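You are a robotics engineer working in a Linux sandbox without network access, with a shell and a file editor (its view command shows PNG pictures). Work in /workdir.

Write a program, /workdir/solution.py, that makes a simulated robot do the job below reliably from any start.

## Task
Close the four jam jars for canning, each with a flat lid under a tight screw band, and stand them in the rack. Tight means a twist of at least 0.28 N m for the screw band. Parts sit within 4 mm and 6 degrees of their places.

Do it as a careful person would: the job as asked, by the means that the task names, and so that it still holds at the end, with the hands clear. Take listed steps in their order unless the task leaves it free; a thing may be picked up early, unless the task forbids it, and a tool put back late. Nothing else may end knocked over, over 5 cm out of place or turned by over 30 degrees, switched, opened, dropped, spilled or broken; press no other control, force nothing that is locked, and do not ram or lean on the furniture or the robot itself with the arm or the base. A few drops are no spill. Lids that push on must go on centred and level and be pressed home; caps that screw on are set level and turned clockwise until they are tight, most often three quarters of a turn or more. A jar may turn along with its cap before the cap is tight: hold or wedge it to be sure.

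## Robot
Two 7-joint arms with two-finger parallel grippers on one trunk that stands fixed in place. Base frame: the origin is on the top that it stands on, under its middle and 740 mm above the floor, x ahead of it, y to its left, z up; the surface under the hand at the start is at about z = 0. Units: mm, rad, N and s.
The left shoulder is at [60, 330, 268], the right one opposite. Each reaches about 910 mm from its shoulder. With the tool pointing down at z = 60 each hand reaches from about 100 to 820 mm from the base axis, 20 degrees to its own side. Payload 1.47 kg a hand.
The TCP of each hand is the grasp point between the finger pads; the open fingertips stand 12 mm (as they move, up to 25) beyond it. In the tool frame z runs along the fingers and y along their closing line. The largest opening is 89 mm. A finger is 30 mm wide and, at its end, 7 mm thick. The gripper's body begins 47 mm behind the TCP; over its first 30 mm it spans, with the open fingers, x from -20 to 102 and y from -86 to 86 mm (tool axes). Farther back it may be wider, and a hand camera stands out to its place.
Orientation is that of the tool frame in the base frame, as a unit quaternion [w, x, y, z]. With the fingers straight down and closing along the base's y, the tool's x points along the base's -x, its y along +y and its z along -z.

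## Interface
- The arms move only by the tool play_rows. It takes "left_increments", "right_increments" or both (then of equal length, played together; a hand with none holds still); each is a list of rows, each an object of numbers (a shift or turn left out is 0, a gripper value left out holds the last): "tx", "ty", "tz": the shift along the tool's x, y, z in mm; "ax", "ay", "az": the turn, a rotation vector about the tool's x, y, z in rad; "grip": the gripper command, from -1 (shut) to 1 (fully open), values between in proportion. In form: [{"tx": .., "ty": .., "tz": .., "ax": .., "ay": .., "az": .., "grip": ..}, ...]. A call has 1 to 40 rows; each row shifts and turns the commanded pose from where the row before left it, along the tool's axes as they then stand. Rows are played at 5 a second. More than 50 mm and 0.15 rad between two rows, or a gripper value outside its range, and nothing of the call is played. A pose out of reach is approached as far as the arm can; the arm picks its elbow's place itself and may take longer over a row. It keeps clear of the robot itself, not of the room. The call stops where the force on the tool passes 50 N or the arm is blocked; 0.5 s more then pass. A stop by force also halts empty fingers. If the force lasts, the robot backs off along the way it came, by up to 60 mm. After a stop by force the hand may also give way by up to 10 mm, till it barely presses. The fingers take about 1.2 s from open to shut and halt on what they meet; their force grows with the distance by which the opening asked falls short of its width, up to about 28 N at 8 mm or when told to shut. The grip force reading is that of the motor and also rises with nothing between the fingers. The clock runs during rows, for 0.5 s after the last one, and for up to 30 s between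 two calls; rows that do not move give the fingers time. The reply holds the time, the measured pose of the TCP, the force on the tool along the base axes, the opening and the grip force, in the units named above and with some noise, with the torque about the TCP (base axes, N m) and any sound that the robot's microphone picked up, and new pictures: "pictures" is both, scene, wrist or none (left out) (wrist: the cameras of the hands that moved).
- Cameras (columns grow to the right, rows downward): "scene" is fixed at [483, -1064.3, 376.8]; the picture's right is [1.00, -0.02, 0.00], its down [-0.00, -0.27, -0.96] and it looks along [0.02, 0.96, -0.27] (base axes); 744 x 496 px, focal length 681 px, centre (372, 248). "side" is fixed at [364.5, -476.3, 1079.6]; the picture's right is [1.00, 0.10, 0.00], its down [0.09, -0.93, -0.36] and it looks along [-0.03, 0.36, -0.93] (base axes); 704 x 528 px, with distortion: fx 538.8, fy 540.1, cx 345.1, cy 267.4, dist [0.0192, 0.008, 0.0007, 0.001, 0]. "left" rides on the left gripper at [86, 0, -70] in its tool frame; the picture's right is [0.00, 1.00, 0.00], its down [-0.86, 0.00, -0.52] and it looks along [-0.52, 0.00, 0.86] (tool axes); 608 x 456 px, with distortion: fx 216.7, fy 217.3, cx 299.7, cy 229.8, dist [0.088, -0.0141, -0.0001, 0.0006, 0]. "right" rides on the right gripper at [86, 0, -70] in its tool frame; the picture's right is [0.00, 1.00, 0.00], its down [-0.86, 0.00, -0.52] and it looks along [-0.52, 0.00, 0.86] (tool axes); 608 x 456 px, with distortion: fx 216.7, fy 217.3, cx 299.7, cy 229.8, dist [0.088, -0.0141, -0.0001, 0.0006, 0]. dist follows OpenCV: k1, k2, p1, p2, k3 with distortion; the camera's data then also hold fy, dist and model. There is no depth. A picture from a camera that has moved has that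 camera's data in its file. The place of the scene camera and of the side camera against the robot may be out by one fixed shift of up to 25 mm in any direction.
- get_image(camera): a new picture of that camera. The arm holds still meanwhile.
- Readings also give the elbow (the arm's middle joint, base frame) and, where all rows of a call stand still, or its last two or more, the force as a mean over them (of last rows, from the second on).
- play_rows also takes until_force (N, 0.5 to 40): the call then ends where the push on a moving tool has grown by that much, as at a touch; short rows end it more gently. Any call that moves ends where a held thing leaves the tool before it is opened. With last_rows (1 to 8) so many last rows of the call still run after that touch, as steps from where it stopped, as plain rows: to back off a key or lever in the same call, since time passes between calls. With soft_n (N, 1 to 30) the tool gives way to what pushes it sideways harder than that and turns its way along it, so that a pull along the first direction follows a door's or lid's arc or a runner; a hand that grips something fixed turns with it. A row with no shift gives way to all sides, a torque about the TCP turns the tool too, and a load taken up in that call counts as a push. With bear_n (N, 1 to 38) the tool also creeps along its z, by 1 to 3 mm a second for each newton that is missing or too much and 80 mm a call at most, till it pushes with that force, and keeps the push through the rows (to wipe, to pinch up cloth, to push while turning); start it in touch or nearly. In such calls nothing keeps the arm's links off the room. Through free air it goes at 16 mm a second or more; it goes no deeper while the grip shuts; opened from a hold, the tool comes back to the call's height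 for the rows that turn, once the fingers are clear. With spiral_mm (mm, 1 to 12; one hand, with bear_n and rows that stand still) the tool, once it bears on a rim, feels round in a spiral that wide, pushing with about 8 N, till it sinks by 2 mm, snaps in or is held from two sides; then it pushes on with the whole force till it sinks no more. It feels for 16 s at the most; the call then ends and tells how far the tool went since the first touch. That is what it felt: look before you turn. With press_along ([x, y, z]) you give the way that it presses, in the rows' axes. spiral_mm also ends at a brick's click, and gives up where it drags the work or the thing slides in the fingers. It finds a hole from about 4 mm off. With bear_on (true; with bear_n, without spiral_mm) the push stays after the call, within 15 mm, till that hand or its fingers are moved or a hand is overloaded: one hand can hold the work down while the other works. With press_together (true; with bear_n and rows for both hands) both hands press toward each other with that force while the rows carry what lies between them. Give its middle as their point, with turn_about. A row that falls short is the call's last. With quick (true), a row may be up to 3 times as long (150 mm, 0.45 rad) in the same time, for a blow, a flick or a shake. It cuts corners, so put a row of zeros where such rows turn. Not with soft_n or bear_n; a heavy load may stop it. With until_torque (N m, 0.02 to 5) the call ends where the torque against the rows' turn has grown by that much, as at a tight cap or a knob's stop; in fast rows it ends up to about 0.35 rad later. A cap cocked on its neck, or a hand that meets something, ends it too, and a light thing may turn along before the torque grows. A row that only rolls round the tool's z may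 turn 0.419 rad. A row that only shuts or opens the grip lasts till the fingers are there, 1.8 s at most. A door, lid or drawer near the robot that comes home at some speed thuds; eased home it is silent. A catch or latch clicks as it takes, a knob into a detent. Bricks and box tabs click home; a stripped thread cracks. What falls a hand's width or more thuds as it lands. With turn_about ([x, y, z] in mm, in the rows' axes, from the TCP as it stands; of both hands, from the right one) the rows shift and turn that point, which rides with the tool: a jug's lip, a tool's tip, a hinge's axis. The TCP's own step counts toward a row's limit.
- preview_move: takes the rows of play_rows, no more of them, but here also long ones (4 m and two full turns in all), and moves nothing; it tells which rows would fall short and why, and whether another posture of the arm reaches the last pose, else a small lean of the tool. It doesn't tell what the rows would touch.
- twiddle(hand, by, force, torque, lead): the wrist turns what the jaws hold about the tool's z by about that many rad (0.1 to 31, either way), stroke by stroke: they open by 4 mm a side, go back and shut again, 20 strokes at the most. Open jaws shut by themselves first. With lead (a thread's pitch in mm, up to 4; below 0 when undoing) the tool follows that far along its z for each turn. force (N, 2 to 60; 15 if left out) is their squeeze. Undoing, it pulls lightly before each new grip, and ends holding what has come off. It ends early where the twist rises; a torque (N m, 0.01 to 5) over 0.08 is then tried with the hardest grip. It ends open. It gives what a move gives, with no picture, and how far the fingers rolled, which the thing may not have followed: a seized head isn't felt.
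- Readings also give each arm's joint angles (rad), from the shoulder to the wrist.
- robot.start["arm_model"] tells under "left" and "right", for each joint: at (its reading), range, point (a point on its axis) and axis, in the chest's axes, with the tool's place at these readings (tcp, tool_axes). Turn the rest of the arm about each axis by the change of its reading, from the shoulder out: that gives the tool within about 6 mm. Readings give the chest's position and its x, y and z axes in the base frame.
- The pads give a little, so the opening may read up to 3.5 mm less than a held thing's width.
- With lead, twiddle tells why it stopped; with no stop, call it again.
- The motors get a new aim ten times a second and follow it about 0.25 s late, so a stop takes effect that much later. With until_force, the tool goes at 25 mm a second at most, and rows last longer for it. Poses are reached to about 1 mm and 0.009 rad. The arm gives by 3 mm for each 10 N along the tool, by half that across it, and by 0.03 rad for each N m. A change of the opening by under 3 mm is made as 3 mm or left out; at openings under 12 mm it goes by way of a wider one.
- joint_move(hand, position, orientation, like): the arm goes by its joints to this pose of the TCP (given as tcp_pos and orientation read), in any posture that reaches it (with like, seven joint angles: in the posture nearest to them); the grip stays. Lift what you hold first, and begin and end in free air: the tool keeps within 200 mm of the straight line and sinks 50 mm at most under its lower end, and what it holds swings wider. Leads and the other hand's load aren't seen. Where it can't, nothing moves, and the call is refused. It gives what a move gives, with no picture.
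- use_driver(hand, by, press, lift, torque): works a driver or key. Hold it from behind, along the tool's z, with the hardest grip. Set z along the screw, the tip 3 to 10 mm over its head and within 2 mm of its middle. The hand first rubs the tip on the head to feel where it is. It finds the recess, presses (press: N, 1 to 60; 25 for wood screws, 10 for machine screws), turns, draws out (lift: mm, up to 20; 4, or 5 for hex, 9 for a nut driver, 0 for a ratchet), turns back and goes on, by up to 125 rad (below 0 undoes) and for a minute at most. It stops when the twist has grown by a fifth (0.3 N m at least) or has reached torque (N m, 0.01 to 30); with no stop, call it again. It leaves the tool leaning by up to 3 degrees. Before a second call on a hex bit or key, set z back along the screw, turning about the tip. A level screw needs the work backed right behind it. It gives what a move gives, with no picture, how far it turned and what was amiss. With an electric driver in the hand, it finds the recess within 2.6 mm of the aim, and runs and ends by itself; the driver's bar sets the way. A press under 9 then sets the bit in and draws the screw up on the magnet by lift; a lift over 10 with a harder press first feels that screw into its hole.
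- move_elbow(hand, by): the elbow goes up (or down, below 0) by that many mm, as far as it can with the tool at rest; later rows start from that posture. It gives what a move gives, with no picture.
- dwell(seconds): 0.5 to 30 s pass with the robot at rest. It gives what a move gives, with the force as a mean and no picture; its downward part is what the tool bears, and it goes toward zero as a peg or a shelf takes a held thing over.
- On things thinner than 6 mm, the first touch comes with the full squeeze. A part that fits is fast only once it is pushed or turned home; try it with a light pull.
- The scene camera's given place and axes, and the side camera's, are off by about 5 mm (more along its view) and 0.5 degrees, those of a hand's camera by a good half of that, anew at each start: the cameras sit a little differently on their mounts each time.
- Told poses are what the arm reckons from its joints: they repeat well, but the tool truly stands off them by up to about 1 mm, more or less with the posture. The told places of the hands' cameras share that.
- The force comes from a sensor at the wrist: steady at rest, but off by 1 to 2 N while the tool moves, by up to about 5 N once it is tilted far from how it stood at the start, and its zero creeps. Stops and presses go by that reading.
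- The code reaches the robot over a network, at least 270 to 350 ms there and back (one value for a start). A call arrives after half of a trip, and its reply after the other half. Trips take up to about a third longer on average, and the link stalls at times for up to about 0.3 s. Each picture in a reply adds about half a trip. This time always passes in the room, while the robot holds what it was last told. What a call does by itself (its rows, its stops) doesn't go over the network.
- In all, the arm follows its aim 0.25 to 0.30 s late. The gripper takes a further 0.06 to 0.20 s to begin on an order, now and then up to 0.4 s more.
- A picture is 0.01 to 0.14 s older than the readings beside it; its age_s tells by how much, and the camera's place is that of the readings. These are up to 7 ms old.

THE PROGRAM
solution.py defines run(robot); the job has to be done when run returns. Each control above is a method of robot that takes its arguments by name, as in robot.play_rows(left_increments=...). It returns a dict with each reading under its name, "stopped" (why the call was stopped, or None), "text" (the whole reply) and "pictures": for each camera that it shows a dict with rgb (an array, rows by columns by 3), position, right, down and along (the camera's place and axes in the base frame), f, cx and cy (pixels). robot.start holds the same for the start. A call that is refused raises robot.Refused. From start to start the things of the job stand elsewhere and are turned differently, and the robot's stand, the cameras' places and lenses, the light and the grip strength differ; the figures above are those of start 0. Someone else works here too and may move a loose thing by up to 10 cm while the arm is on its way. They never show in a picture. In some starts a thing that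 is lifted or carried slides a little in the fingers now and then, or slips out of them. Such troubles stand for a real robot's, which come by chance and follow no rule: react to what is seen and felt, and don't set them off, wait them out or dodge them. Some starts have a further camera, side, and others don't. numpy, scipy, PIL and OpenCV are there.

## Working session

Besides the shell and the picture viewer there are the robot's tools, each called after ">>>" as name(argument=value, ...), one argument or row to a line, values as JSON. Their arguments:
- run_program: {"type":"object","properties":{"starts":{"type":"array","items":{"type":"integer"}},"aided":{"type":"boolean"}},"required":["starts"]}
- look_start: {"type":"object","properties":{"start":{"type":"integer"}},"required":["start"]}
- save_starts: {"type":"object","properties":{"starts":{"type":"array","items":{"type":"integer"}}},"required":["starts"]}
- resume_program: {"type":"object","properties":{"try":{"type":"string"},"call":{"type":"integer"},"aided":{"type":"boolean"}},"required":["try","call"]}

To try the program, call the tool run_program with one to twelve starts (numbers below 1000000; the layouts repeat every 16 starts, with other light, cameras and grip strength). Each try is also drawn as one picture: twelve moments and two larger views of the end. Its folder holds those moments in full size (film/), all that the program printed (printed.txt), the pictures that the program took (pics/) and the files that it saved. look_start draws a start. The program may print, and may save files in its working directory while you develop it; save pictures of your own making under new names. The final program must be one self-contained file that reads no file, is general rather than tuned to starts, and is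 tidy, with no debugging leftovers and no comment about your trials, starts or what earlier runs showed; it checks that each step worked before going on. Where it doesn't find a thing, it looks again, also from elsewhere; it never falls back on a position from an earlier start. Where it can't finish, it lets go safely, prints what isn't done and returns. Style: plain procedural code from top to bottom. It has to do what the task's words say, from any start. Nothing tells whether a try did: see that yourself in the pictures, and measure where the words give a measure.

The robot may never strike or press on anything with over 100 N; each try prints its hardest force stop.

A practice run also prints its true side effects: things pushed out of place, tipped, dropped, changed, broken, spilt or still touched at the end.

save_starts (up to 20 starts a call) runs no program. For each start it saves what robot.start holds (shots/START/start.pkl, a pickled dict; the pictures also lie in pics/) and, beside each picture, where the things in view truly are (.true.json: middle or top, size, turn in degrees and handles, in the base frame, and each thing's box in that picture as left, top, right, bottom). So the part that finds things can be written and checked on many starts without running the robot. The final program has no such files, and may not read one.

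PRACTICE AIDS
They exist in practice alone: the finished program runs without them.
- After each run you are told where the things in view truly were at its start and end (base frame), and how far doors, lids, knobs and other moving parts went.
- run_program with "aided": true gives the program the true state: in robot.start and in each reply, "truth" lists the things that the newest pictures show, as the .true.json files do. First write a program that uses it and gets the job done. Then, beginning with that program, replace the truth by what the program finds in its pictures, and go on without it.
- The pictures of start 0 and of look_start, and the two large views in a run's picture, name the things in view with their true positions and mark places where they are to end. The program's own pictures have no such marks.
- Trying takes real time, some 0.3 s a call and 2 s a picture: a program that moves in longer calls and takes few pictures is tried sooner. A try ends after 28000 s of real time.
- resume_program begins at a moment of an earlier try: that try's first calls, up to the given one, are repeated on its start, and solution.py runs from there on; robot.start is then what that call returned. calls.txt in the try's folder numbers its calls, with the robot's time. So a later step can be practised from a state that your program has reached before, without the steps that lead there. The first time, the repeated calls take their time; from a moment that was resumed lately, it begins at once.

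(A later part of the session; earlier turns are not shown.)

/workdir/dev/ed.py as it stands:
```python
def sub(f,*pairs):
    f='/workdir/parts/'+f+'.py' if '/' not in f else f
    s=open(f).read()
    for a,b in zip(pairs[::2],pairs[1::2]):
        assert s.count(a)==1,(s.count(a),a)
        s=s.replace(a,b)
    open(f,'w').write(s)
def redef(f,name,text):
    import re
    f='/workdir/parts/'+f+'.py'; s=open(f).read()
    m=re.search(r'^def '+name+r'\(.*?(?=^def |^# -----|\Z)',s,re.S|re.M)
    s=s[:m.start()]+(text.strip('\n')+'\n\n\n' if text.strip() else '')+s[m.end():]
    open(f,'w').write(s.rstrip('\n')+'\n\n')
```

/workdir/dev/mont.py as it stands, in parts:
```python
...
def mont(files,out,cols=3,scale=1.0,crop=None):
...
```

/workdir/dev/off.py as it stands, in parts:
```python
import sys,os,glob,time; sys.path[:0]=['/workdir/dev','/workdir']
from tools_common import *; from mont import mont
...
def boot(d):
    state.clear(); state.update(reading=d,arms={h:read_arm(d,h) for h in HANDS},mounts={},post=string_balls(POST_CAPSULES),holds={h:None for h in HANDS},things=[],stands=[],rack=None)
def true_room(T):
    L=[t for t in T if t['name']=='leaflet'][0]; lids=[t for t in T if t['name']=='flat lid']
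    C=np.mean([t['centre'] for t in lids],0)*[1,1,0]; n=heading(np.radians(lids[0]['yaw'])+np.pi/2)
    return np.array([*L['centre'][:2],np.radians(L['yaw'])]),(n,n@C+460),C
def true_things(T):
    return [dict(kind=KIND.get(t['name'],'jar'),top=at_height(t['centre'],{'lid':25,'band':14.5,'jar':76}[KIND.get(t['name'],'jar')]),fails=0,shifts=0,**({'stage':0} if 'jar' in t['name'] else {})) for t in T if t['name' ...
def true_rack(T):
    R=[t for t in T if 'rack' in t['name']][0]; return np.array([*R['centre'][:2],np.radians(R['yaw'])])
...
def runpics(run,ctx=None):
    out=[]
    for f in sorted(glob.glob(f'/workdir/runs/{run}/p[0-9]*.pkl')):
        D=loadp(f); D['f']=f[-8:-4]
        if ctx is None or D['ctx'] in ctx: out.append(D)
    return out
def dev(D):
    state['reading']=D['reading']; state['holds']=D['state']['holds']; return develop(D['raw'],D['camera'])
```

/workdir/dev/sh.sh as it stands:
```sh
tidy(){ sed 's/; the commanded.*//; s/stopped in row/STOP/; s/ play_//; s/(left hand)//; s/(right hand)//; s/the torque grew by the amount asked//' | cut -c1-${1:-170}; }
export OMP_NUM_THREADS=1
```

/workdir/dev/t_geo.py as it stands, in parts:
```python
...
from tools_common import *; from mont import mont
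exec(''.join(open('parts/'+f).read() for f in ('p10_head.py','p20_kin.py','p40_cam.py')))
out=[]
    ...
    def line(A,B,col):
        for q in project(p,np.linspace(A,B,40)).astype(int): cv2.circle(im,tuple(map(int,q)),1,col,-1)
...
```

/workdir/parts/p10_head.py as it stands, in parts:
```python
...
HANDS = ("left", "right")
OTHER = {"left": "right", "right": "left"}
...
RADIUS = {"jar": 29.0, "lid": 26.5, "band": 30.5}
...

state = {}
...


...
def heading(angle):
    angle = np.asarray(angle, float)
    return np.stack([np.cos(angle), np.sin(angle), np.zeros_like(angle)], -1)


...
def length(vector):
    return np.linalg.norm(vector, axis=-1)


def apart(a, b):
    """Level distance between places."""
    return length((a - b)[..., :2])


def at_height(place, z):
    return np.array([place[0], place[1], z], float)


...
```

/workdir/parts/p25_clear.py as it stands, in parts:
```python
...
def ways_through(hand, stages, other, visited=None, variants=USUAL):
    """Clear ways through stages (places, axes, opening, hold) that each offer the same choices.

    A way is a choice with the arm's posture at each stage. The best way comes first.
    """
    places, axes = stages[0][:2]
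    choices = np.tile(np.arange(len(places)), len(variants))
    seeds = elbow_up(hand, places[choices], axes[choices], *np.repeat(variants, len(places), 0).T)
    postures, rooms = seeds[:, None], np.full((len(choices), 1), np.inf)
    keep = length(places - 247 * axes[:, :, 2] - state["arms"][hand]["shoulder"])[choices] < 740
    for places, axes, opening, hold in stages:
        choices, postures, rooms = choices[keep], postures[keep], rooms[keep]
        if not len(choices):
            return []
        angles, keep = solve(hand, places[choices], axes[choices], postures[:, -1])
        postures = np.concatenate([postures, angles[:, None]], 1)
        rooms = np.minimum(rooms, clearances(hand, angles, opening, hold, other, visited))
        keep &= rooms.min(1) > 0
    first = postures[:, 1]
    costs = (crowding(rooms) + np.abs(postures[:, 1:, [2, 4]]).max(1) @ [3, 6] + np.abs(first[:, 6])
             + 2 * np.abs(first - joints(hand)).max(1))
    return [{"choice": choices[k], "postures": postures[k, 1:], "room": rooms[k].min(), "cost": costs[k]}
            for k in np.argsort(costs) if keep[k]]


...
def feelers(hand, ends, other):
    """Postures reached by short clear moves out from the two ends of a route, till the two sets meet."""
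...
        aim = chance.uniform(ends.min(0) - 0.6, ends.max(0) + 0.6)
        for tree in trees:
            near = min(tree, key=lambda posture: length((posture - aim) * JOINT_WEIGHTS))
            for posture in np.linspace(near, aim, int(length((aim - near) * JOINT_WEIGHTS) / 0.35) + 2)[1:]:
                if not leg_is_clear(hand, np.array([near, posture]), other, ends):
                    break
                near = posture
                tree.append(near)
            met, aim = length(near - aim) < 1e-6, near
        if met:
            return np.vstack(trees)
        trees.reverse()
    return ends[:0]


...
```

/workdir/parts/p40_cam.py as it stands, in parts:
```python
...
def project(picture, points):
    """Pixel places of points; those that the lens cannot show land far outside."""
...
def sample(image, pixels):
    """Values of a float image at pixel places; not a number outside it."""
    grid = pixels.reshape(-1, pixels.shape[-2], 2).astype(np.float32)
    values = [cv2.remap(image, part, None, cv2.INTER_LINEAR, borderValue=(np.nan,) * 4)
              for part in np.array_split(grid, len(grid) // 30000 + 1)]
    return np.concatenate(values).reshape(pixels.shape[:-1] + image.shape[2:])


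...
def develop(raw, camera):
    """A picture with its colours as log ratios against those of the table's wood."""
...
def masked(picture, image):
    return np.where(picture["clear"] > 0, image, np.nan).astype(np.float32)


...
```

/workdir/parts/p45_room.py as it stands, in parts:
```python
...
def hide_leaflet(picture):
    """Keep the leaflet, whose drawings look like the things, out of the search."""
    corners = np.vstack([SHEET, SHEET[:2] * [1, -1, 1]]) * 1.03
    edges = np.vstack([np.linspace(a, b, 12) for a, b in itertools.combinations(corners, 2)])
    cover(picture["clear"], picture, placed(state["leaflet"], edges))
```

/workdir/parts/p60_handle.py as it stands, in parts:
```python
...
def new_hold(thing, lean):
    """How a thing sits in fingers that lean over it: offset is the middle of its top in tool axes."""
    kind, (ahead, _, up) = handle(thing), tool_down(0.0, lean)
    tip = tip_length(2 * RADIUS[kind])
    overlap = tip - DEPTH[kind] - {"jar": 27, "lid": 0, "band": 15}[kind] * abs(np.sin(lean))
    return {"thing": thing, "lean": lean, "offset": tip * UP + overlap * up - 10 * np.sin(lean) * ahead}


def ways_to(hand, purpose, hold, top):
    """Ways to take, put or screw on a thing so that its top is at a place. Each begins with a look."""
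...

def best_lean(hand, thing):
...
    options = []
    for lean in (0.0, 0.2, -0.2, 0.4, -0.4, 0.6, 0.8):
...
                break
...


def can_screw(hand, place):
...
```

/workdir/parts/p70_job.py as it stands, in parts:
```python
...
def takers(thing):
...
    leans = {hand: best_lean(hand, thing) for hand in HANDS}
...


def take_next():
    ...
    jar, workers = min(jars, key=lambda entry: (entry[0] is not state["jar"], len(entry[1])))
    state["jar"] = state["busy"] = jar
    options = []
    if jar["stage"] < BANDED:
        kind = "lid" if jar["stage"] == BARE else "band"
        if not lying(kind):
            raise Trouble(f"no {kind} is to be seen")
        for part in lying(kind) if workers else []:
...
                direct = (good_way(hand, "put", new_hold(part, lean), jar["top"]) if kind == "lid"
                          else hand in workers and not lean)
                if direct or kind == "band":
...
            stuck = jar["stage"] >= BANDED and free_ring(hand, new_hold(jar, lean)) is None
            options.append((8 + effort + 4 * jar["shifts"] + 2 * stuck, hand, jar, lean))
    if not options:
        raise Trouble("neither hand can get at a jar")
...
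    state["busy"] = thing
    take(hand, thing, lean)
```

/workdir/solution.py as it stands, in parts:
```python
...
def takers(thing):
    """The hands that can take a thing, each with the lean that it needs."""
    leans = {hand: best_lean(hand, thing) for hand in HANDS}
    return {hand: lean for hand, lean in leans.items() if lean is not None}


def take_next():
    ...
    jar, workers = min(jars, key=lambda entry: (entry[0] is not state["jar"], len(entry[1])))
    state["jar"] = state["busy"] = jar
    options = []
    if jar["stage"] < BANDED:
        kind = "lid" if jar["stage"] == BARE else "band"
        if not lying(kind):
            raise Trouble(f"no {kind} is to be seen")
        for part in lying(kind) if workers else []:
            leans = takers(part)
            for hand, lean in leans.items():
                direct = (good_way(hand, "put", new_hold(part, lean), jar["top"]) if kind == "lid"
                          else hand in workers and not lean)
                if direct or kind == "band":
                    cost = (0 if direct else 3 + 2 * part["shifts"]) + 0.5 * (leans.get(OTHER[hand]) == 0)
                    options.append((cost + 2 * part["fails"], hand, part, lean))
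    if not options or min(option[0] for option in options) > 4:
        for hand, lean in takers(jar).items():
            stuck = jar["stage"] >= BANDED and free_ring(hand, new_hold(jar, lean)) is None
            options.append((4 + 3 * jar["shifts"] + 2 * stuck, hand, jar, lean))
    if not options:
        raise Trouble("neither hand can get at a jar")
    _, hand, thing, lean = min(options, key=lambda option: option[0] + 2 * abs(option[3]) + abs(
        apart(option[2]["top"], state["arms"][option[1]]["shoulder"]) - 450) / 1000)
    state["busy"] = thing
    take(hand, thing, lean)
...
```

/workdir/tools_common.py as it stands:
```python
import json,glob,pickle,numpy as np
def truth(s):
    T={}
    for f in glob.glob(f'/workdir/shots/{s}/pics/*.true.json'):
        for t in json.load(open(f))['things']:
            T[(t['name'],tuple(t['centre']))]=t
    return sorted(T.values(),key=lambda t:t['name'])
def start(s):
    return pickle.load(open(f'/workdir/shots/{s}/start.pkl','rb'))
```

```bash
cd /workdir && . dev/sh.sh && python - <<'E'
import sys; sys.path.insert(0,'dev')
from ed import *
sub('p25_clear','''    chance, trees = np.random.default_rng(0), [[ends[0]], [ends[1]]]
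    for _ in range(250):
        aim = chance.uniform''','''    trees = [[ends[0]], [ends[1]]]
    for _ in range(700):
        aim = chance.uniform''')
sub('p10_head','state = {}\n','state = {}\nchance = np.random.default_rng(0)\n')
redef('p60_handle','best_lean','''
def best_lean(hand, thing):
    """The lean with which a hand best takes a thing and how awkward that is, or None. Failures bring up others."""
    options = []
    for lean in (0.0, 0.2, -0.2, 0.4, -0.4, 0.6, 0.8):
        ways = ways_to(hand, "take", new_hold(thing, lean), thing["top"])
        if ways and ways[0]["room"] > 3:
            options.append((lean, (ways[0]["cost"] - 25).clip(0) / 15 + 2 * abs(lean)))
            if len(options) > thing["fails"] // 2 and options[-1][1] < 2 * abs(lean) + 0.4:
                break
    options.sort(key=lambda option: option[1])
    return options[thing["fails"] // 2 % min(len(options), 3)] if options else None
''')
sub('p25_clear','4 * np.abs(postures[:, 1:, [2, 4]]).max((1, 2))','np.abs(postures[:, 1:, [2, 4]]).max(1) @ [3, 6]')
sub('p70_job','''    """The hands that can take a thing, each with the lean that it needs."""
    leans = {hand: best_lean(hand, thing) for hand in HANDS}
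    return {hand: lean for hand, lean in leans.items() if lean is not None}''','''    """The hands that can take a thing, each with the lean that it needs and how awkward that is."""
    leans = {hand: best_lean(hand, thing) for hand in HANDS}
    return [(hand, lean[0], lean[1] + abs(apart(thing["top"], state["arms"][hand]["shoulder"]) - 450) / 1000)
            for hand, lean in leans.items() if lean]''',
'''            leans = takers(part)
            for hand, lean in leans.items():''','''            able = takers(part)
            for hand, lean, effort in able:''',
'''                    cost = (0 if direct else 3 + 2 * part["shifts"]) + 0.5 * (leans.get(OTHER[hand]) == 0)
                    options.append((cost + 2 * part["fails"], hand, part, lean))
    if not options or min(option[0] for option in options) > 4:
        for hand, lean in takers(jar).items():''','''                    cost = (0 if direct else 3 + 2 * part["shifts"]) + 0.5 * sum(not other[1] for other in able)
                    options.append((cost + effort + 2 * part["fails"], hand, part, lean))
    if not options or min(option[0] for option in options) > 8:
        for hand, lean, effort in takers(jar):''',
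'''(4 + 3 * jar["shifts"] + 2 * stuck, hand, jar, lean))''','''(8 + effort + 4 * jar["shifts"] + 2 * stuck, hand, jar, lean))''',
'''    _, hand, thing, lean = min(options, key=lambda option: option[0] + 2 * abs(option[3]) + abs(
        apart(option[2]["top"], state["arms"][option[1]]["shoulder"]) - 450) / 1000)''','''    _, hand, thing, lean = min(options, key=lambda option: option[0])''')
E
(timeout 570 python dev/fake.py 1 4 0 2 3 5 6 7 > /tmp/a.txt 2>&1 &  timeout 570 python dev/fake.py 15 14 8 9 10 11 12 13 > /tmp/b.txt 2>&1; wait); cat /tmp/a.txt /tmp/b.txt | sed 's/ >screw >T >rack/;/' | tr -d '\n' | sed 's/ \+\([0-9]* [A-Za-z ]* [0-9]*s moves\)/\n\1/g; s/  */ /g'
```

```text
1 18s moves 62 L:lid(690,48) >(611,171) L:band(221,-19); R:lid(110,48) >(226,-135) R:band(800,-108)@0.4 >ASIDE R:band(464,-90); R:lid(690,-48) >(354,-151) L:band(839,33)@0.6 >ASIDE R:band(209,0); L:lid(110,-48) >(589,-85) L:band(-2,206)@0.6 >ASIDE R:band(359,-134);
4 21s moves 57 R:jar(94,-192)@-0.4 >ASIDE R:lid(110,48) >(359,-210) L:band(246,-204); L:lid(690,48) >(210,68) L:band(763,179)@0.2 >ASIDE R:band(345,-195); R:lid(690,-48) >(574,42) R:band(807,-62)@0.4 >ASIDE R:band(344,-195); L:lid(110,-48) >(605,-89) R:band(17,-96)@-0.2 >ASIDE R:band(344,-210);
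0 31s moves 61 R:lid(525,-381) >(619,-222) R:band(595,-415); R:lid(592,-313) >(283,-345) R:band(815,-259)@0.2 >ASIDE R:band(254,-105); R:lid(182,98) >(252,3) R:band(72,197)@-0.4 >ASIDE L:band(254,-105); R:lid(115,30) >(308,97) R:band(186,-224)@0.4 >ASIDE L:band(209,-30);
2 35s moves 61 L:jar(167,222)@0.4 >ASIDE L:lid(525,381) >(345,-150) L:band(240,-176); L:lid(592,313) >(750,346) L:band(627,494); L:lid(182,-98) >(447,329) L:band(401,200); L:lid(115,-30) >(285,284) L:band(1,-213)@0.6 >ASIDE R:band(345,-180);
3 15s moves 49 R:lid(525,-451) >(301,-372) R:band(464,-521); R:lid(592,-383) >(-57,-145) R:band(613,-527); R:lid(182,27) >(483,-346) R:band(141,-219)@-0.4 >ASIDE R:band(299,0); L:lid(115,-41) >(217,112) L:band(71,176)@0.4 >ASIDE L:band(224,-74);
5 37s moves 68 L:jar(80,121)@0.2 >ASIDE R:lid(525,-381) >(270,60) R:band(607,-499); R:lid(592,-313) >(274,163) R:band(708,-342); R:lid(182,98) >(447,-54) R:band(360,26); R:lid(115,30) >(484,-216) R:band(249,326)@0.2 >ASIDE R:band(300,135);
6 50s moves 100 R:jar(-95,-195)@0.2 >ASIDE L:lid(522,242) >(480,75) L:band(484,407); L:lid(454,310) >(688,380) L:band(595,144); R:lid(44,-100)@-0.2 >(196,-115) L:band(236,-306)@0.4 >ASIDE L:band(479,120); L:lid(112,-168)@-0.4 >(372,257) R:band(145,-229)@0.6 >ASIDE L:band(480,105);
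7 15s moves 51 R:lid(525,-451) >(572,-272) R:band(674,-422); R:lid(592,-383) >(279,-339) R:band(678,-562); R:lid(182,27) >(449,-362) L:band(95,180)@-0.4 >ASIDE R:band(330,44); L:lid(115,-41) >(236,136) R:band(147,-247)@0.6 >ASIDE R:band(359,44);
15 14s moves 55 L:lid(690,48) >(179,-133) L:band(-11,-119); L:lid(110,-48) >(544,-77) R:band(59,148)@0.2 >ASIDE R:band(209,0); R:lid(690,-48) >(568,141) L:band(772,152)@0.2 >ASIDE L:band(570,0); R:lid(110,48) >(356,-159) R:band(804,-53)@0.4 >ASIDE R:band(570,-14);
14 36s moves 70 L:lid(525,380) >(527,231) L:band(285,-82); L:lid(593,313) >(575,465) L:band(316,319); L:lid(182,-98) >(146,66) L:band(795,344)@0.2 >ASIDE L:band(300,-150); L:lid(115,-30) >(254,218) R:band(-4,-199)@-0.4 >ASIDE L:band(314,-135);
8 27s moves 60 L:jar(186,-186)@-0.2 >ASIDE R:lid(525,-381) >(240,-15) R:band(596,-455); R:lid(592,-313) >(433,-352) R:band(724,-319); R:lid(182,98) >(285,82) L:band(150,-72); R:lid(115,30) >(284,-278) R:band(102,183)@0.4 >ASIDE L:band(239,-15);
9 33s moves 61 L:lid(560,416) >(325,315) L:band(562,517); L:lid(628,348) >(413,519) L:band(699,299); L:lid(218,-62) >(376,-12) R:band(223,115); R:lid(150,6) >(266,11) L:band(82,-120)@0.2 >ASIDE L:band(330,-105);
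10 13s moves 48 L:lid(524,451) >(434,284) L:band(439,514); L:lid(592,383) >(511,224) L:band(632,482); L:lid(182,-27) >(310,-41) L:band(215,-250); R:lid(115,41) >(308,307) R:band(23,-165)@0.4 >ASIDE L:band(269,-90);
11 34s moves 78 L:jar(59,86) >ASIDE R:lid(525,-381) >(209,-44) R:band(601,-528); R:lid(592,-313) >(607,-175) R:band(709,-399); R:lid(182,98) >(712,-250) L:band(143,-175)@-0.4 >ASIDE R:band(300,59); R:lid(115,30) >(261,-253) L:band(4,154)@0.2 >ASIDE L:band(209,-59);
12 28s moves 53 L:lid(525,381) >(506,247) L:band(436,438); L:lid(592,313) >(608,490) L:band(726,394); L:lid(182,-98) >(393,115) L:band(292,-180); L:lid(115,-30) >(236,64) L:band(110,199)@-0.4 >ASIDE R:band(360,59);
13 33s moves 63 L:jar(141,212)@-0.4 >ASIDE L:lid(525,381) >(194,60) L:band(582,550); L:lid(592,313) >(500,211) L:band(682,256); L:lid(182,-98) >(399,324) L:band(211,-237)@0.4 >ASIDE L:band(195,60); L:lid(115,-30) >(235,-36) R:band(21,-124)@0.2 >ASIDE R:band(194,59); 
```

```bash
cd /workdir && . dev/sh.sh && python - <<'E'
import sys; sys.path.insert(0,'dev')
from off import *
for s in range(8):
    P=runpics(f'007_start{s}'); print(s,' '.join(f"{D['f'][1:]}{D['ctx'][:3]}" for D in P if D['ctx'] not in('survey',)), sum(D['ctx']=='survey' for D in P))
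P=runpics('007_start3'); Q=[D for D in P if D['ctx'] not in ('survey','calib','scene')]
mont([D['raw']['rgb'] for D in Q[:8]]+[[D for D in P if D['ctx']=='calib'][0]['raw']['rgb']],'view/m.png',3,1.0)
print(Q[0]['truth'][0]); print({k:v for k,v in Q[0]['raw'].items() if k!='rgb'})
E
```

```text
0 004cal 005cal 006cal 007cal 014cal 015cal 016cal 017cal 018sce 019tak 020put 021put 022tak 023run 024tig 025sto 026sto 027tak 028put 029put 030put 031tro 032tro 9
1 004cal 005cal 006cal 007cal 014cal 015cal 016cal 017cal 018sce 019tak 020put 021put 022tak 023run 024tig 025sto 026sto 027tak 028put 029put 030tro 031tro 9
2 007cal 008cal 009cal 010cal 014cal 015cal 016cal 017cal 018sce 019tro 020tro 9
3 004cal 005cal 006cal 007cal 014cal 015cal 016cal 017cal 018sce 019tak 020put 021put 022tak 023run 024tig 025sto 026sto 027tak 028put 029put 030tak 031run 032tig 033sto 034sto 035tak 036put 037put 038tak 039set 040tak 041run 042tig 043sto 044sto 045tak 046put 047put 048tak 049set 050tak 051run 052tig 053sto 054sto 9
4 004cal 005cal 006cal 007cal 014cal 015cal 016cal 017cal 018sce 019tak 020set 021tak 022put 023put 024tak 025run 026tig 027tro 028tro 9
5 004cal 005cal 006cal 007cal 014cal 015cal 016cal 017cal 018sce 019tak 020set 021tak 022put 023put 024tak 025run 026tig 027sto 028sto 029tak 030put 031put 032tak 033run 034tig 035sto 036sto 037tak 038put 039put 040tak 041run 042tig 043tro 044tro 9
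6 007cal 008cal 009cal 010cal 014cal 015cal 016cal 017cal 018sce 019tak 020set 021tak 022put 023put 024tak 025run 026tig 027tro 028tro 9
7 004cal 005cal 006cal 007cal 014cal 015cal 016cal 017cal 018sce 019tak 020put 021put 022tak 023run 024tig 025sto 026sto 027tak 028put 029put 030tak 031run 032tig 033tro 034tro 9
{'name': 'canning rack', 'centre': [380.0, -202.0, 27.0], 'size': [230.0, 160.0, 53.0], 'yaw': 47.0, 'tilt': 0, 'foot_top_z': [0.0, 53.0]}
{'position': array([ 556.8, -369.9,  204.6]), 'right': array([ 0.93, -0.37, -0.  ]), 'down': array([-0.31, -0.8 ,  0.52]), 'along': array([-0.19, -0.48, -0.86]), 'f': 216.7, 'cx': 299.7, 'cy': 229.8, 'fy': 217.3, 'dist': array([ 0.09, -0.01, -0.  ,  0.  ,  0.  ]), 'model': 'radial', 'age_s': 0.021}
```

View /workdir/view/m.png

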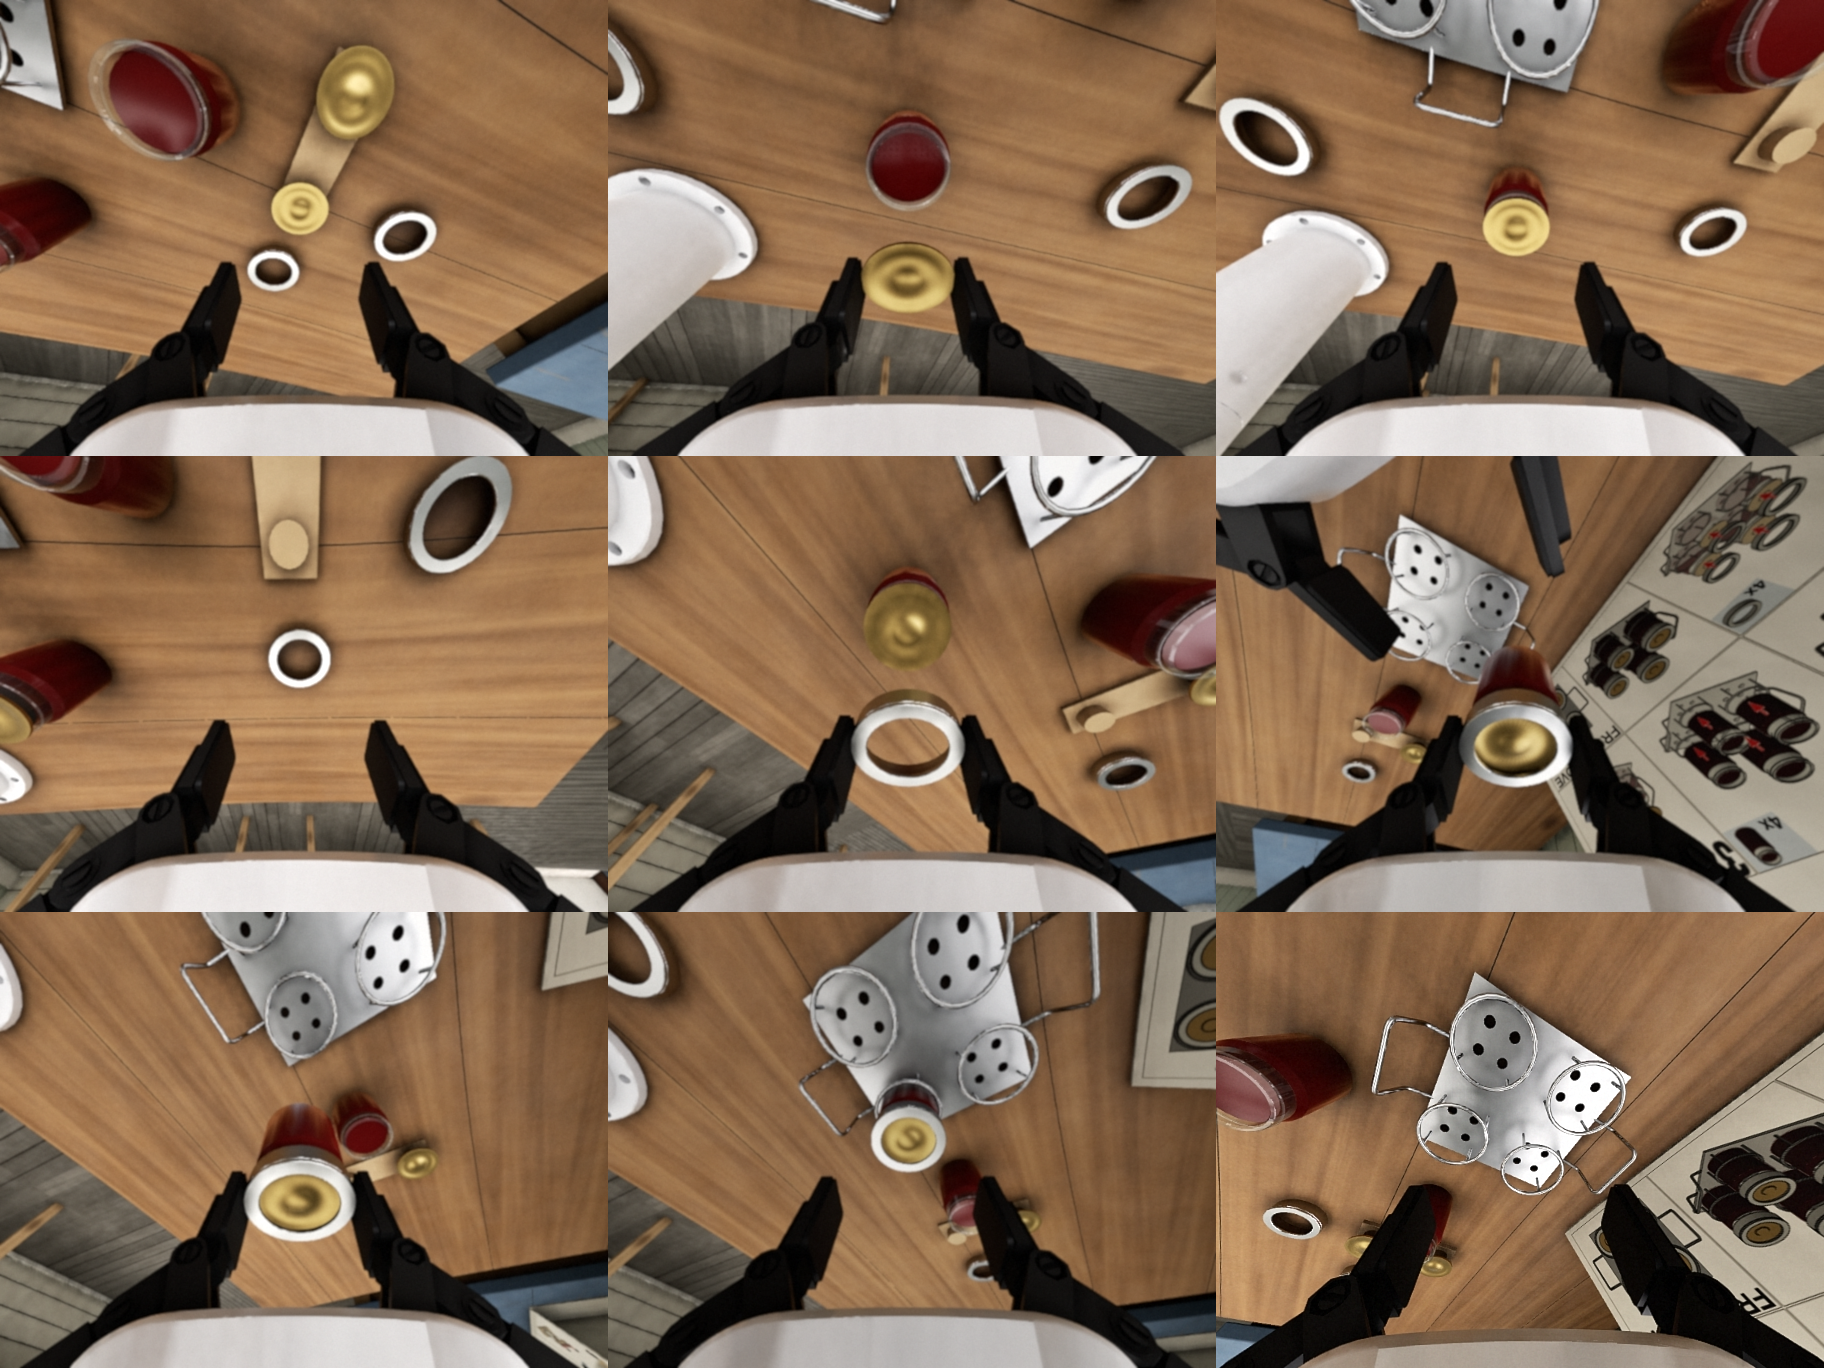

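```bash
cd /workdir && . dev/sh.sh && cat >> dev/off.py <<'E'
def truths(D):
    """(kind, top centre, tilt) of true things in a logged picture"""
    out=[]
    for t in D['truth'] or []:
        k=t['name'].split()[-1]
        if k in RADIUS: out.append((k,at_height(t['centre'],t['foot_top_z'][1]),t['tilt']))
    return out
def startpics(s,cams=('left','right')):
    d=start(s); boot(d); return [develop(d['pictures'][c],c) for c in cams if c in d['pictures']]
E
cat > dev/t_col.py <<'E'
import sys; sys.path.insert(0,'/workdir/dev')
from off import *
import matplotlib; matplotlib.use('Agg'); import matplotlib.pyplot as plt
S={k:[] for k in('table','lid','band','jam','side','bar','plate')}
rng=np.random.default_rng(0)
def add(P,k,pts):
    F=np.dstack([masked(P,P[c]) for c in('red','yellow','warm','light')]); v=sample(F,project(P,pts)); S[k].append(v[~np.isnan(v[:,0])])
def ring(c,a,b,n=25): return c+rng.uniform(a,b,(n,1))*heading(rng.uniform(0,6.3,n))
def use(P,T):
    for k,c in T:
        d=c-P['position']
        if -d[2]/length(d)<0.65: continue
        if k=='lid': add(P,'lid',ring(c,8,23))
        if k=='band': add(P,'band',ring(c,25,28))
        if k=='jar': add(P,'jam',ring(at_height(c,67),0,18))
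    add(P,'table',ring(np.array([400,0,0.]),0,250,30))
    add(P,'plate',ring(at_height(state['rack'],8),0,25,10))
    L=[c for k,c in T if k=='lid']
    for a,b in itertools.combinations(L,2):
        if apart(a,b)<100 and apart(a,P['position'])<250: add(P,'bar',ring(at_height((a+b)/2,4),0,8,15))
for s in range(32):
    Ps=startpics(s); T=truth(s); state['leaflet']=true_room(T)[0]; state['rack']=true_rack(T)
    if s<8: Ps+=[dev(D) for D in runpics(f'007_start{s}',('survey','calib'))]
    for P in Ps: hide_leaflet(P); use(P,[(t['kind'],t['top']) for t in true_things(T)])
fig,ax=plt.subplots(2,2,figsize=(18,13)); col=dict(table='saddlebrown',lid='gold',band='blue',jam='red',bar='green',plate='cyan')
N=('red','yellow','warm','light')
for a,(i,j) in zip(ax.flat,((0,1),(2,1),(0,3),(2,3))):
    for k,c in col.items():
        v=np.vstack(S[k]); a.plot(v[:,i],v[:,j],'.',ms=1.5,color=c)
    a.set_xlabel(N[i]); a.set_ylabel(N[j]); a.grid()
plt.tight_layout(); plt.savefig('/workdir/view/m.png',dpi=90)
E
python dev/t_col.py
```

```text
Traceback (most recent call last):
  File "/workdir/dev/t_col.py", line 3, in <module>
    import matplotlib; matplotlib.use('Agg'); import matplotlib.pyplot as plt
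    ^^^^^^^^^^^^^^^^^
ModuleNotFoundError: No module named 'matplotlib'
```

View /workdir/view/m.png

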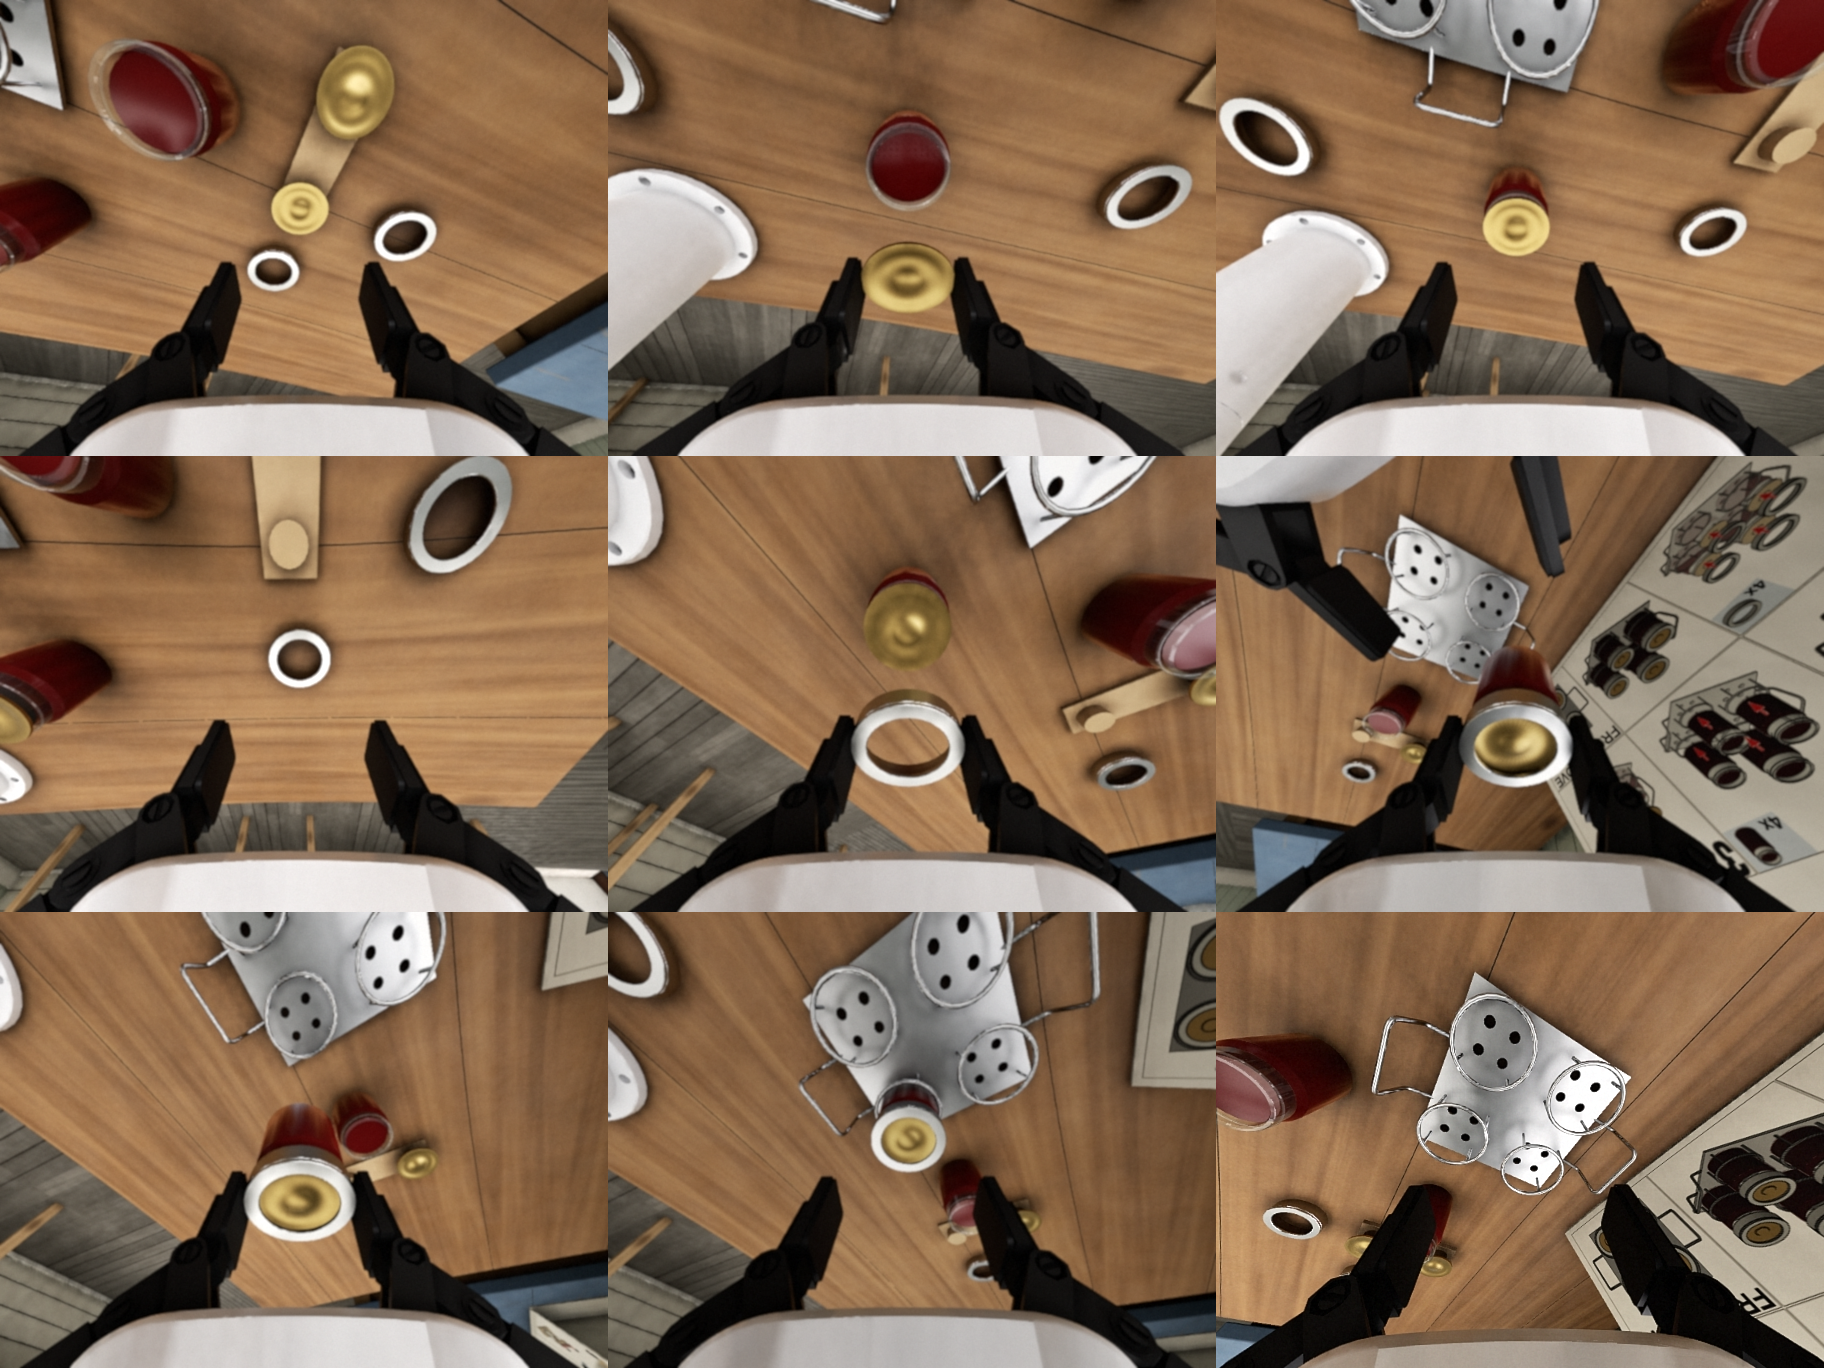

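```bash
cd /workdir && . dev/sh.sh && python - <<'E'
s=open('dev/t_col.py').read().replace("import matplotlib; matplotlib.use('Agg'); import matplotlib.pyplot as plt\n","")
s=s[:s.index('fig,ax')]+'''
col=dict(table=(140,70,20),lid=(230,190,0),band=(0,0,255),jam=(255,0,0),bar=(0,150,0),plate=(0,220,220))
N=('red','yellow','warm','light'); R=((-.6,.8),(-.8,.9),(-1.3,1),(-2,1.3)); ims=[]
for i,j in ((0,1),(2,3)):
    im=np.full((640,700,3),255,np.uint8); X=lambda v:((v-R[i][0])/(R[i][1]-R[i][0])*699); Y=lambda v:639-((v-R[j][0])/(R[j][1]-R[j][0])*639)
    for g in np.arange(-2,2,.2):
        cv2.line(im,(int(X(g)),0),(int(X(g)),640),(220,)*3); cv2.line(im,(0,int(Y(g))),(700,int(Y(g))),(220,)*3)
        cv2.putText(im,'%.1f'%g,(int(X(g)),630),0,.4,(0,0,0)); cv2.putText(im,'%.1f'%g,(0,int(Y(g))),0,.4,(0,0,0))
    cv2.putText(im,N[j]+' vs '+N[i],(300,20),0,.6,(0,0,0))
    for k,c in col.items():
        v=np.vstack(S[k]); im[Y(v[:,j]).clip(0,639).astype(int),X(v[:,i]).clip(0,699).astype(int)]=c
    ims.append(im)
mont(ims,'/workdir/view/m.png',2)
'''
open('dev/t_col.py','w').write(s)
E
python dev/t_col.py
```

```text
(no output)
```

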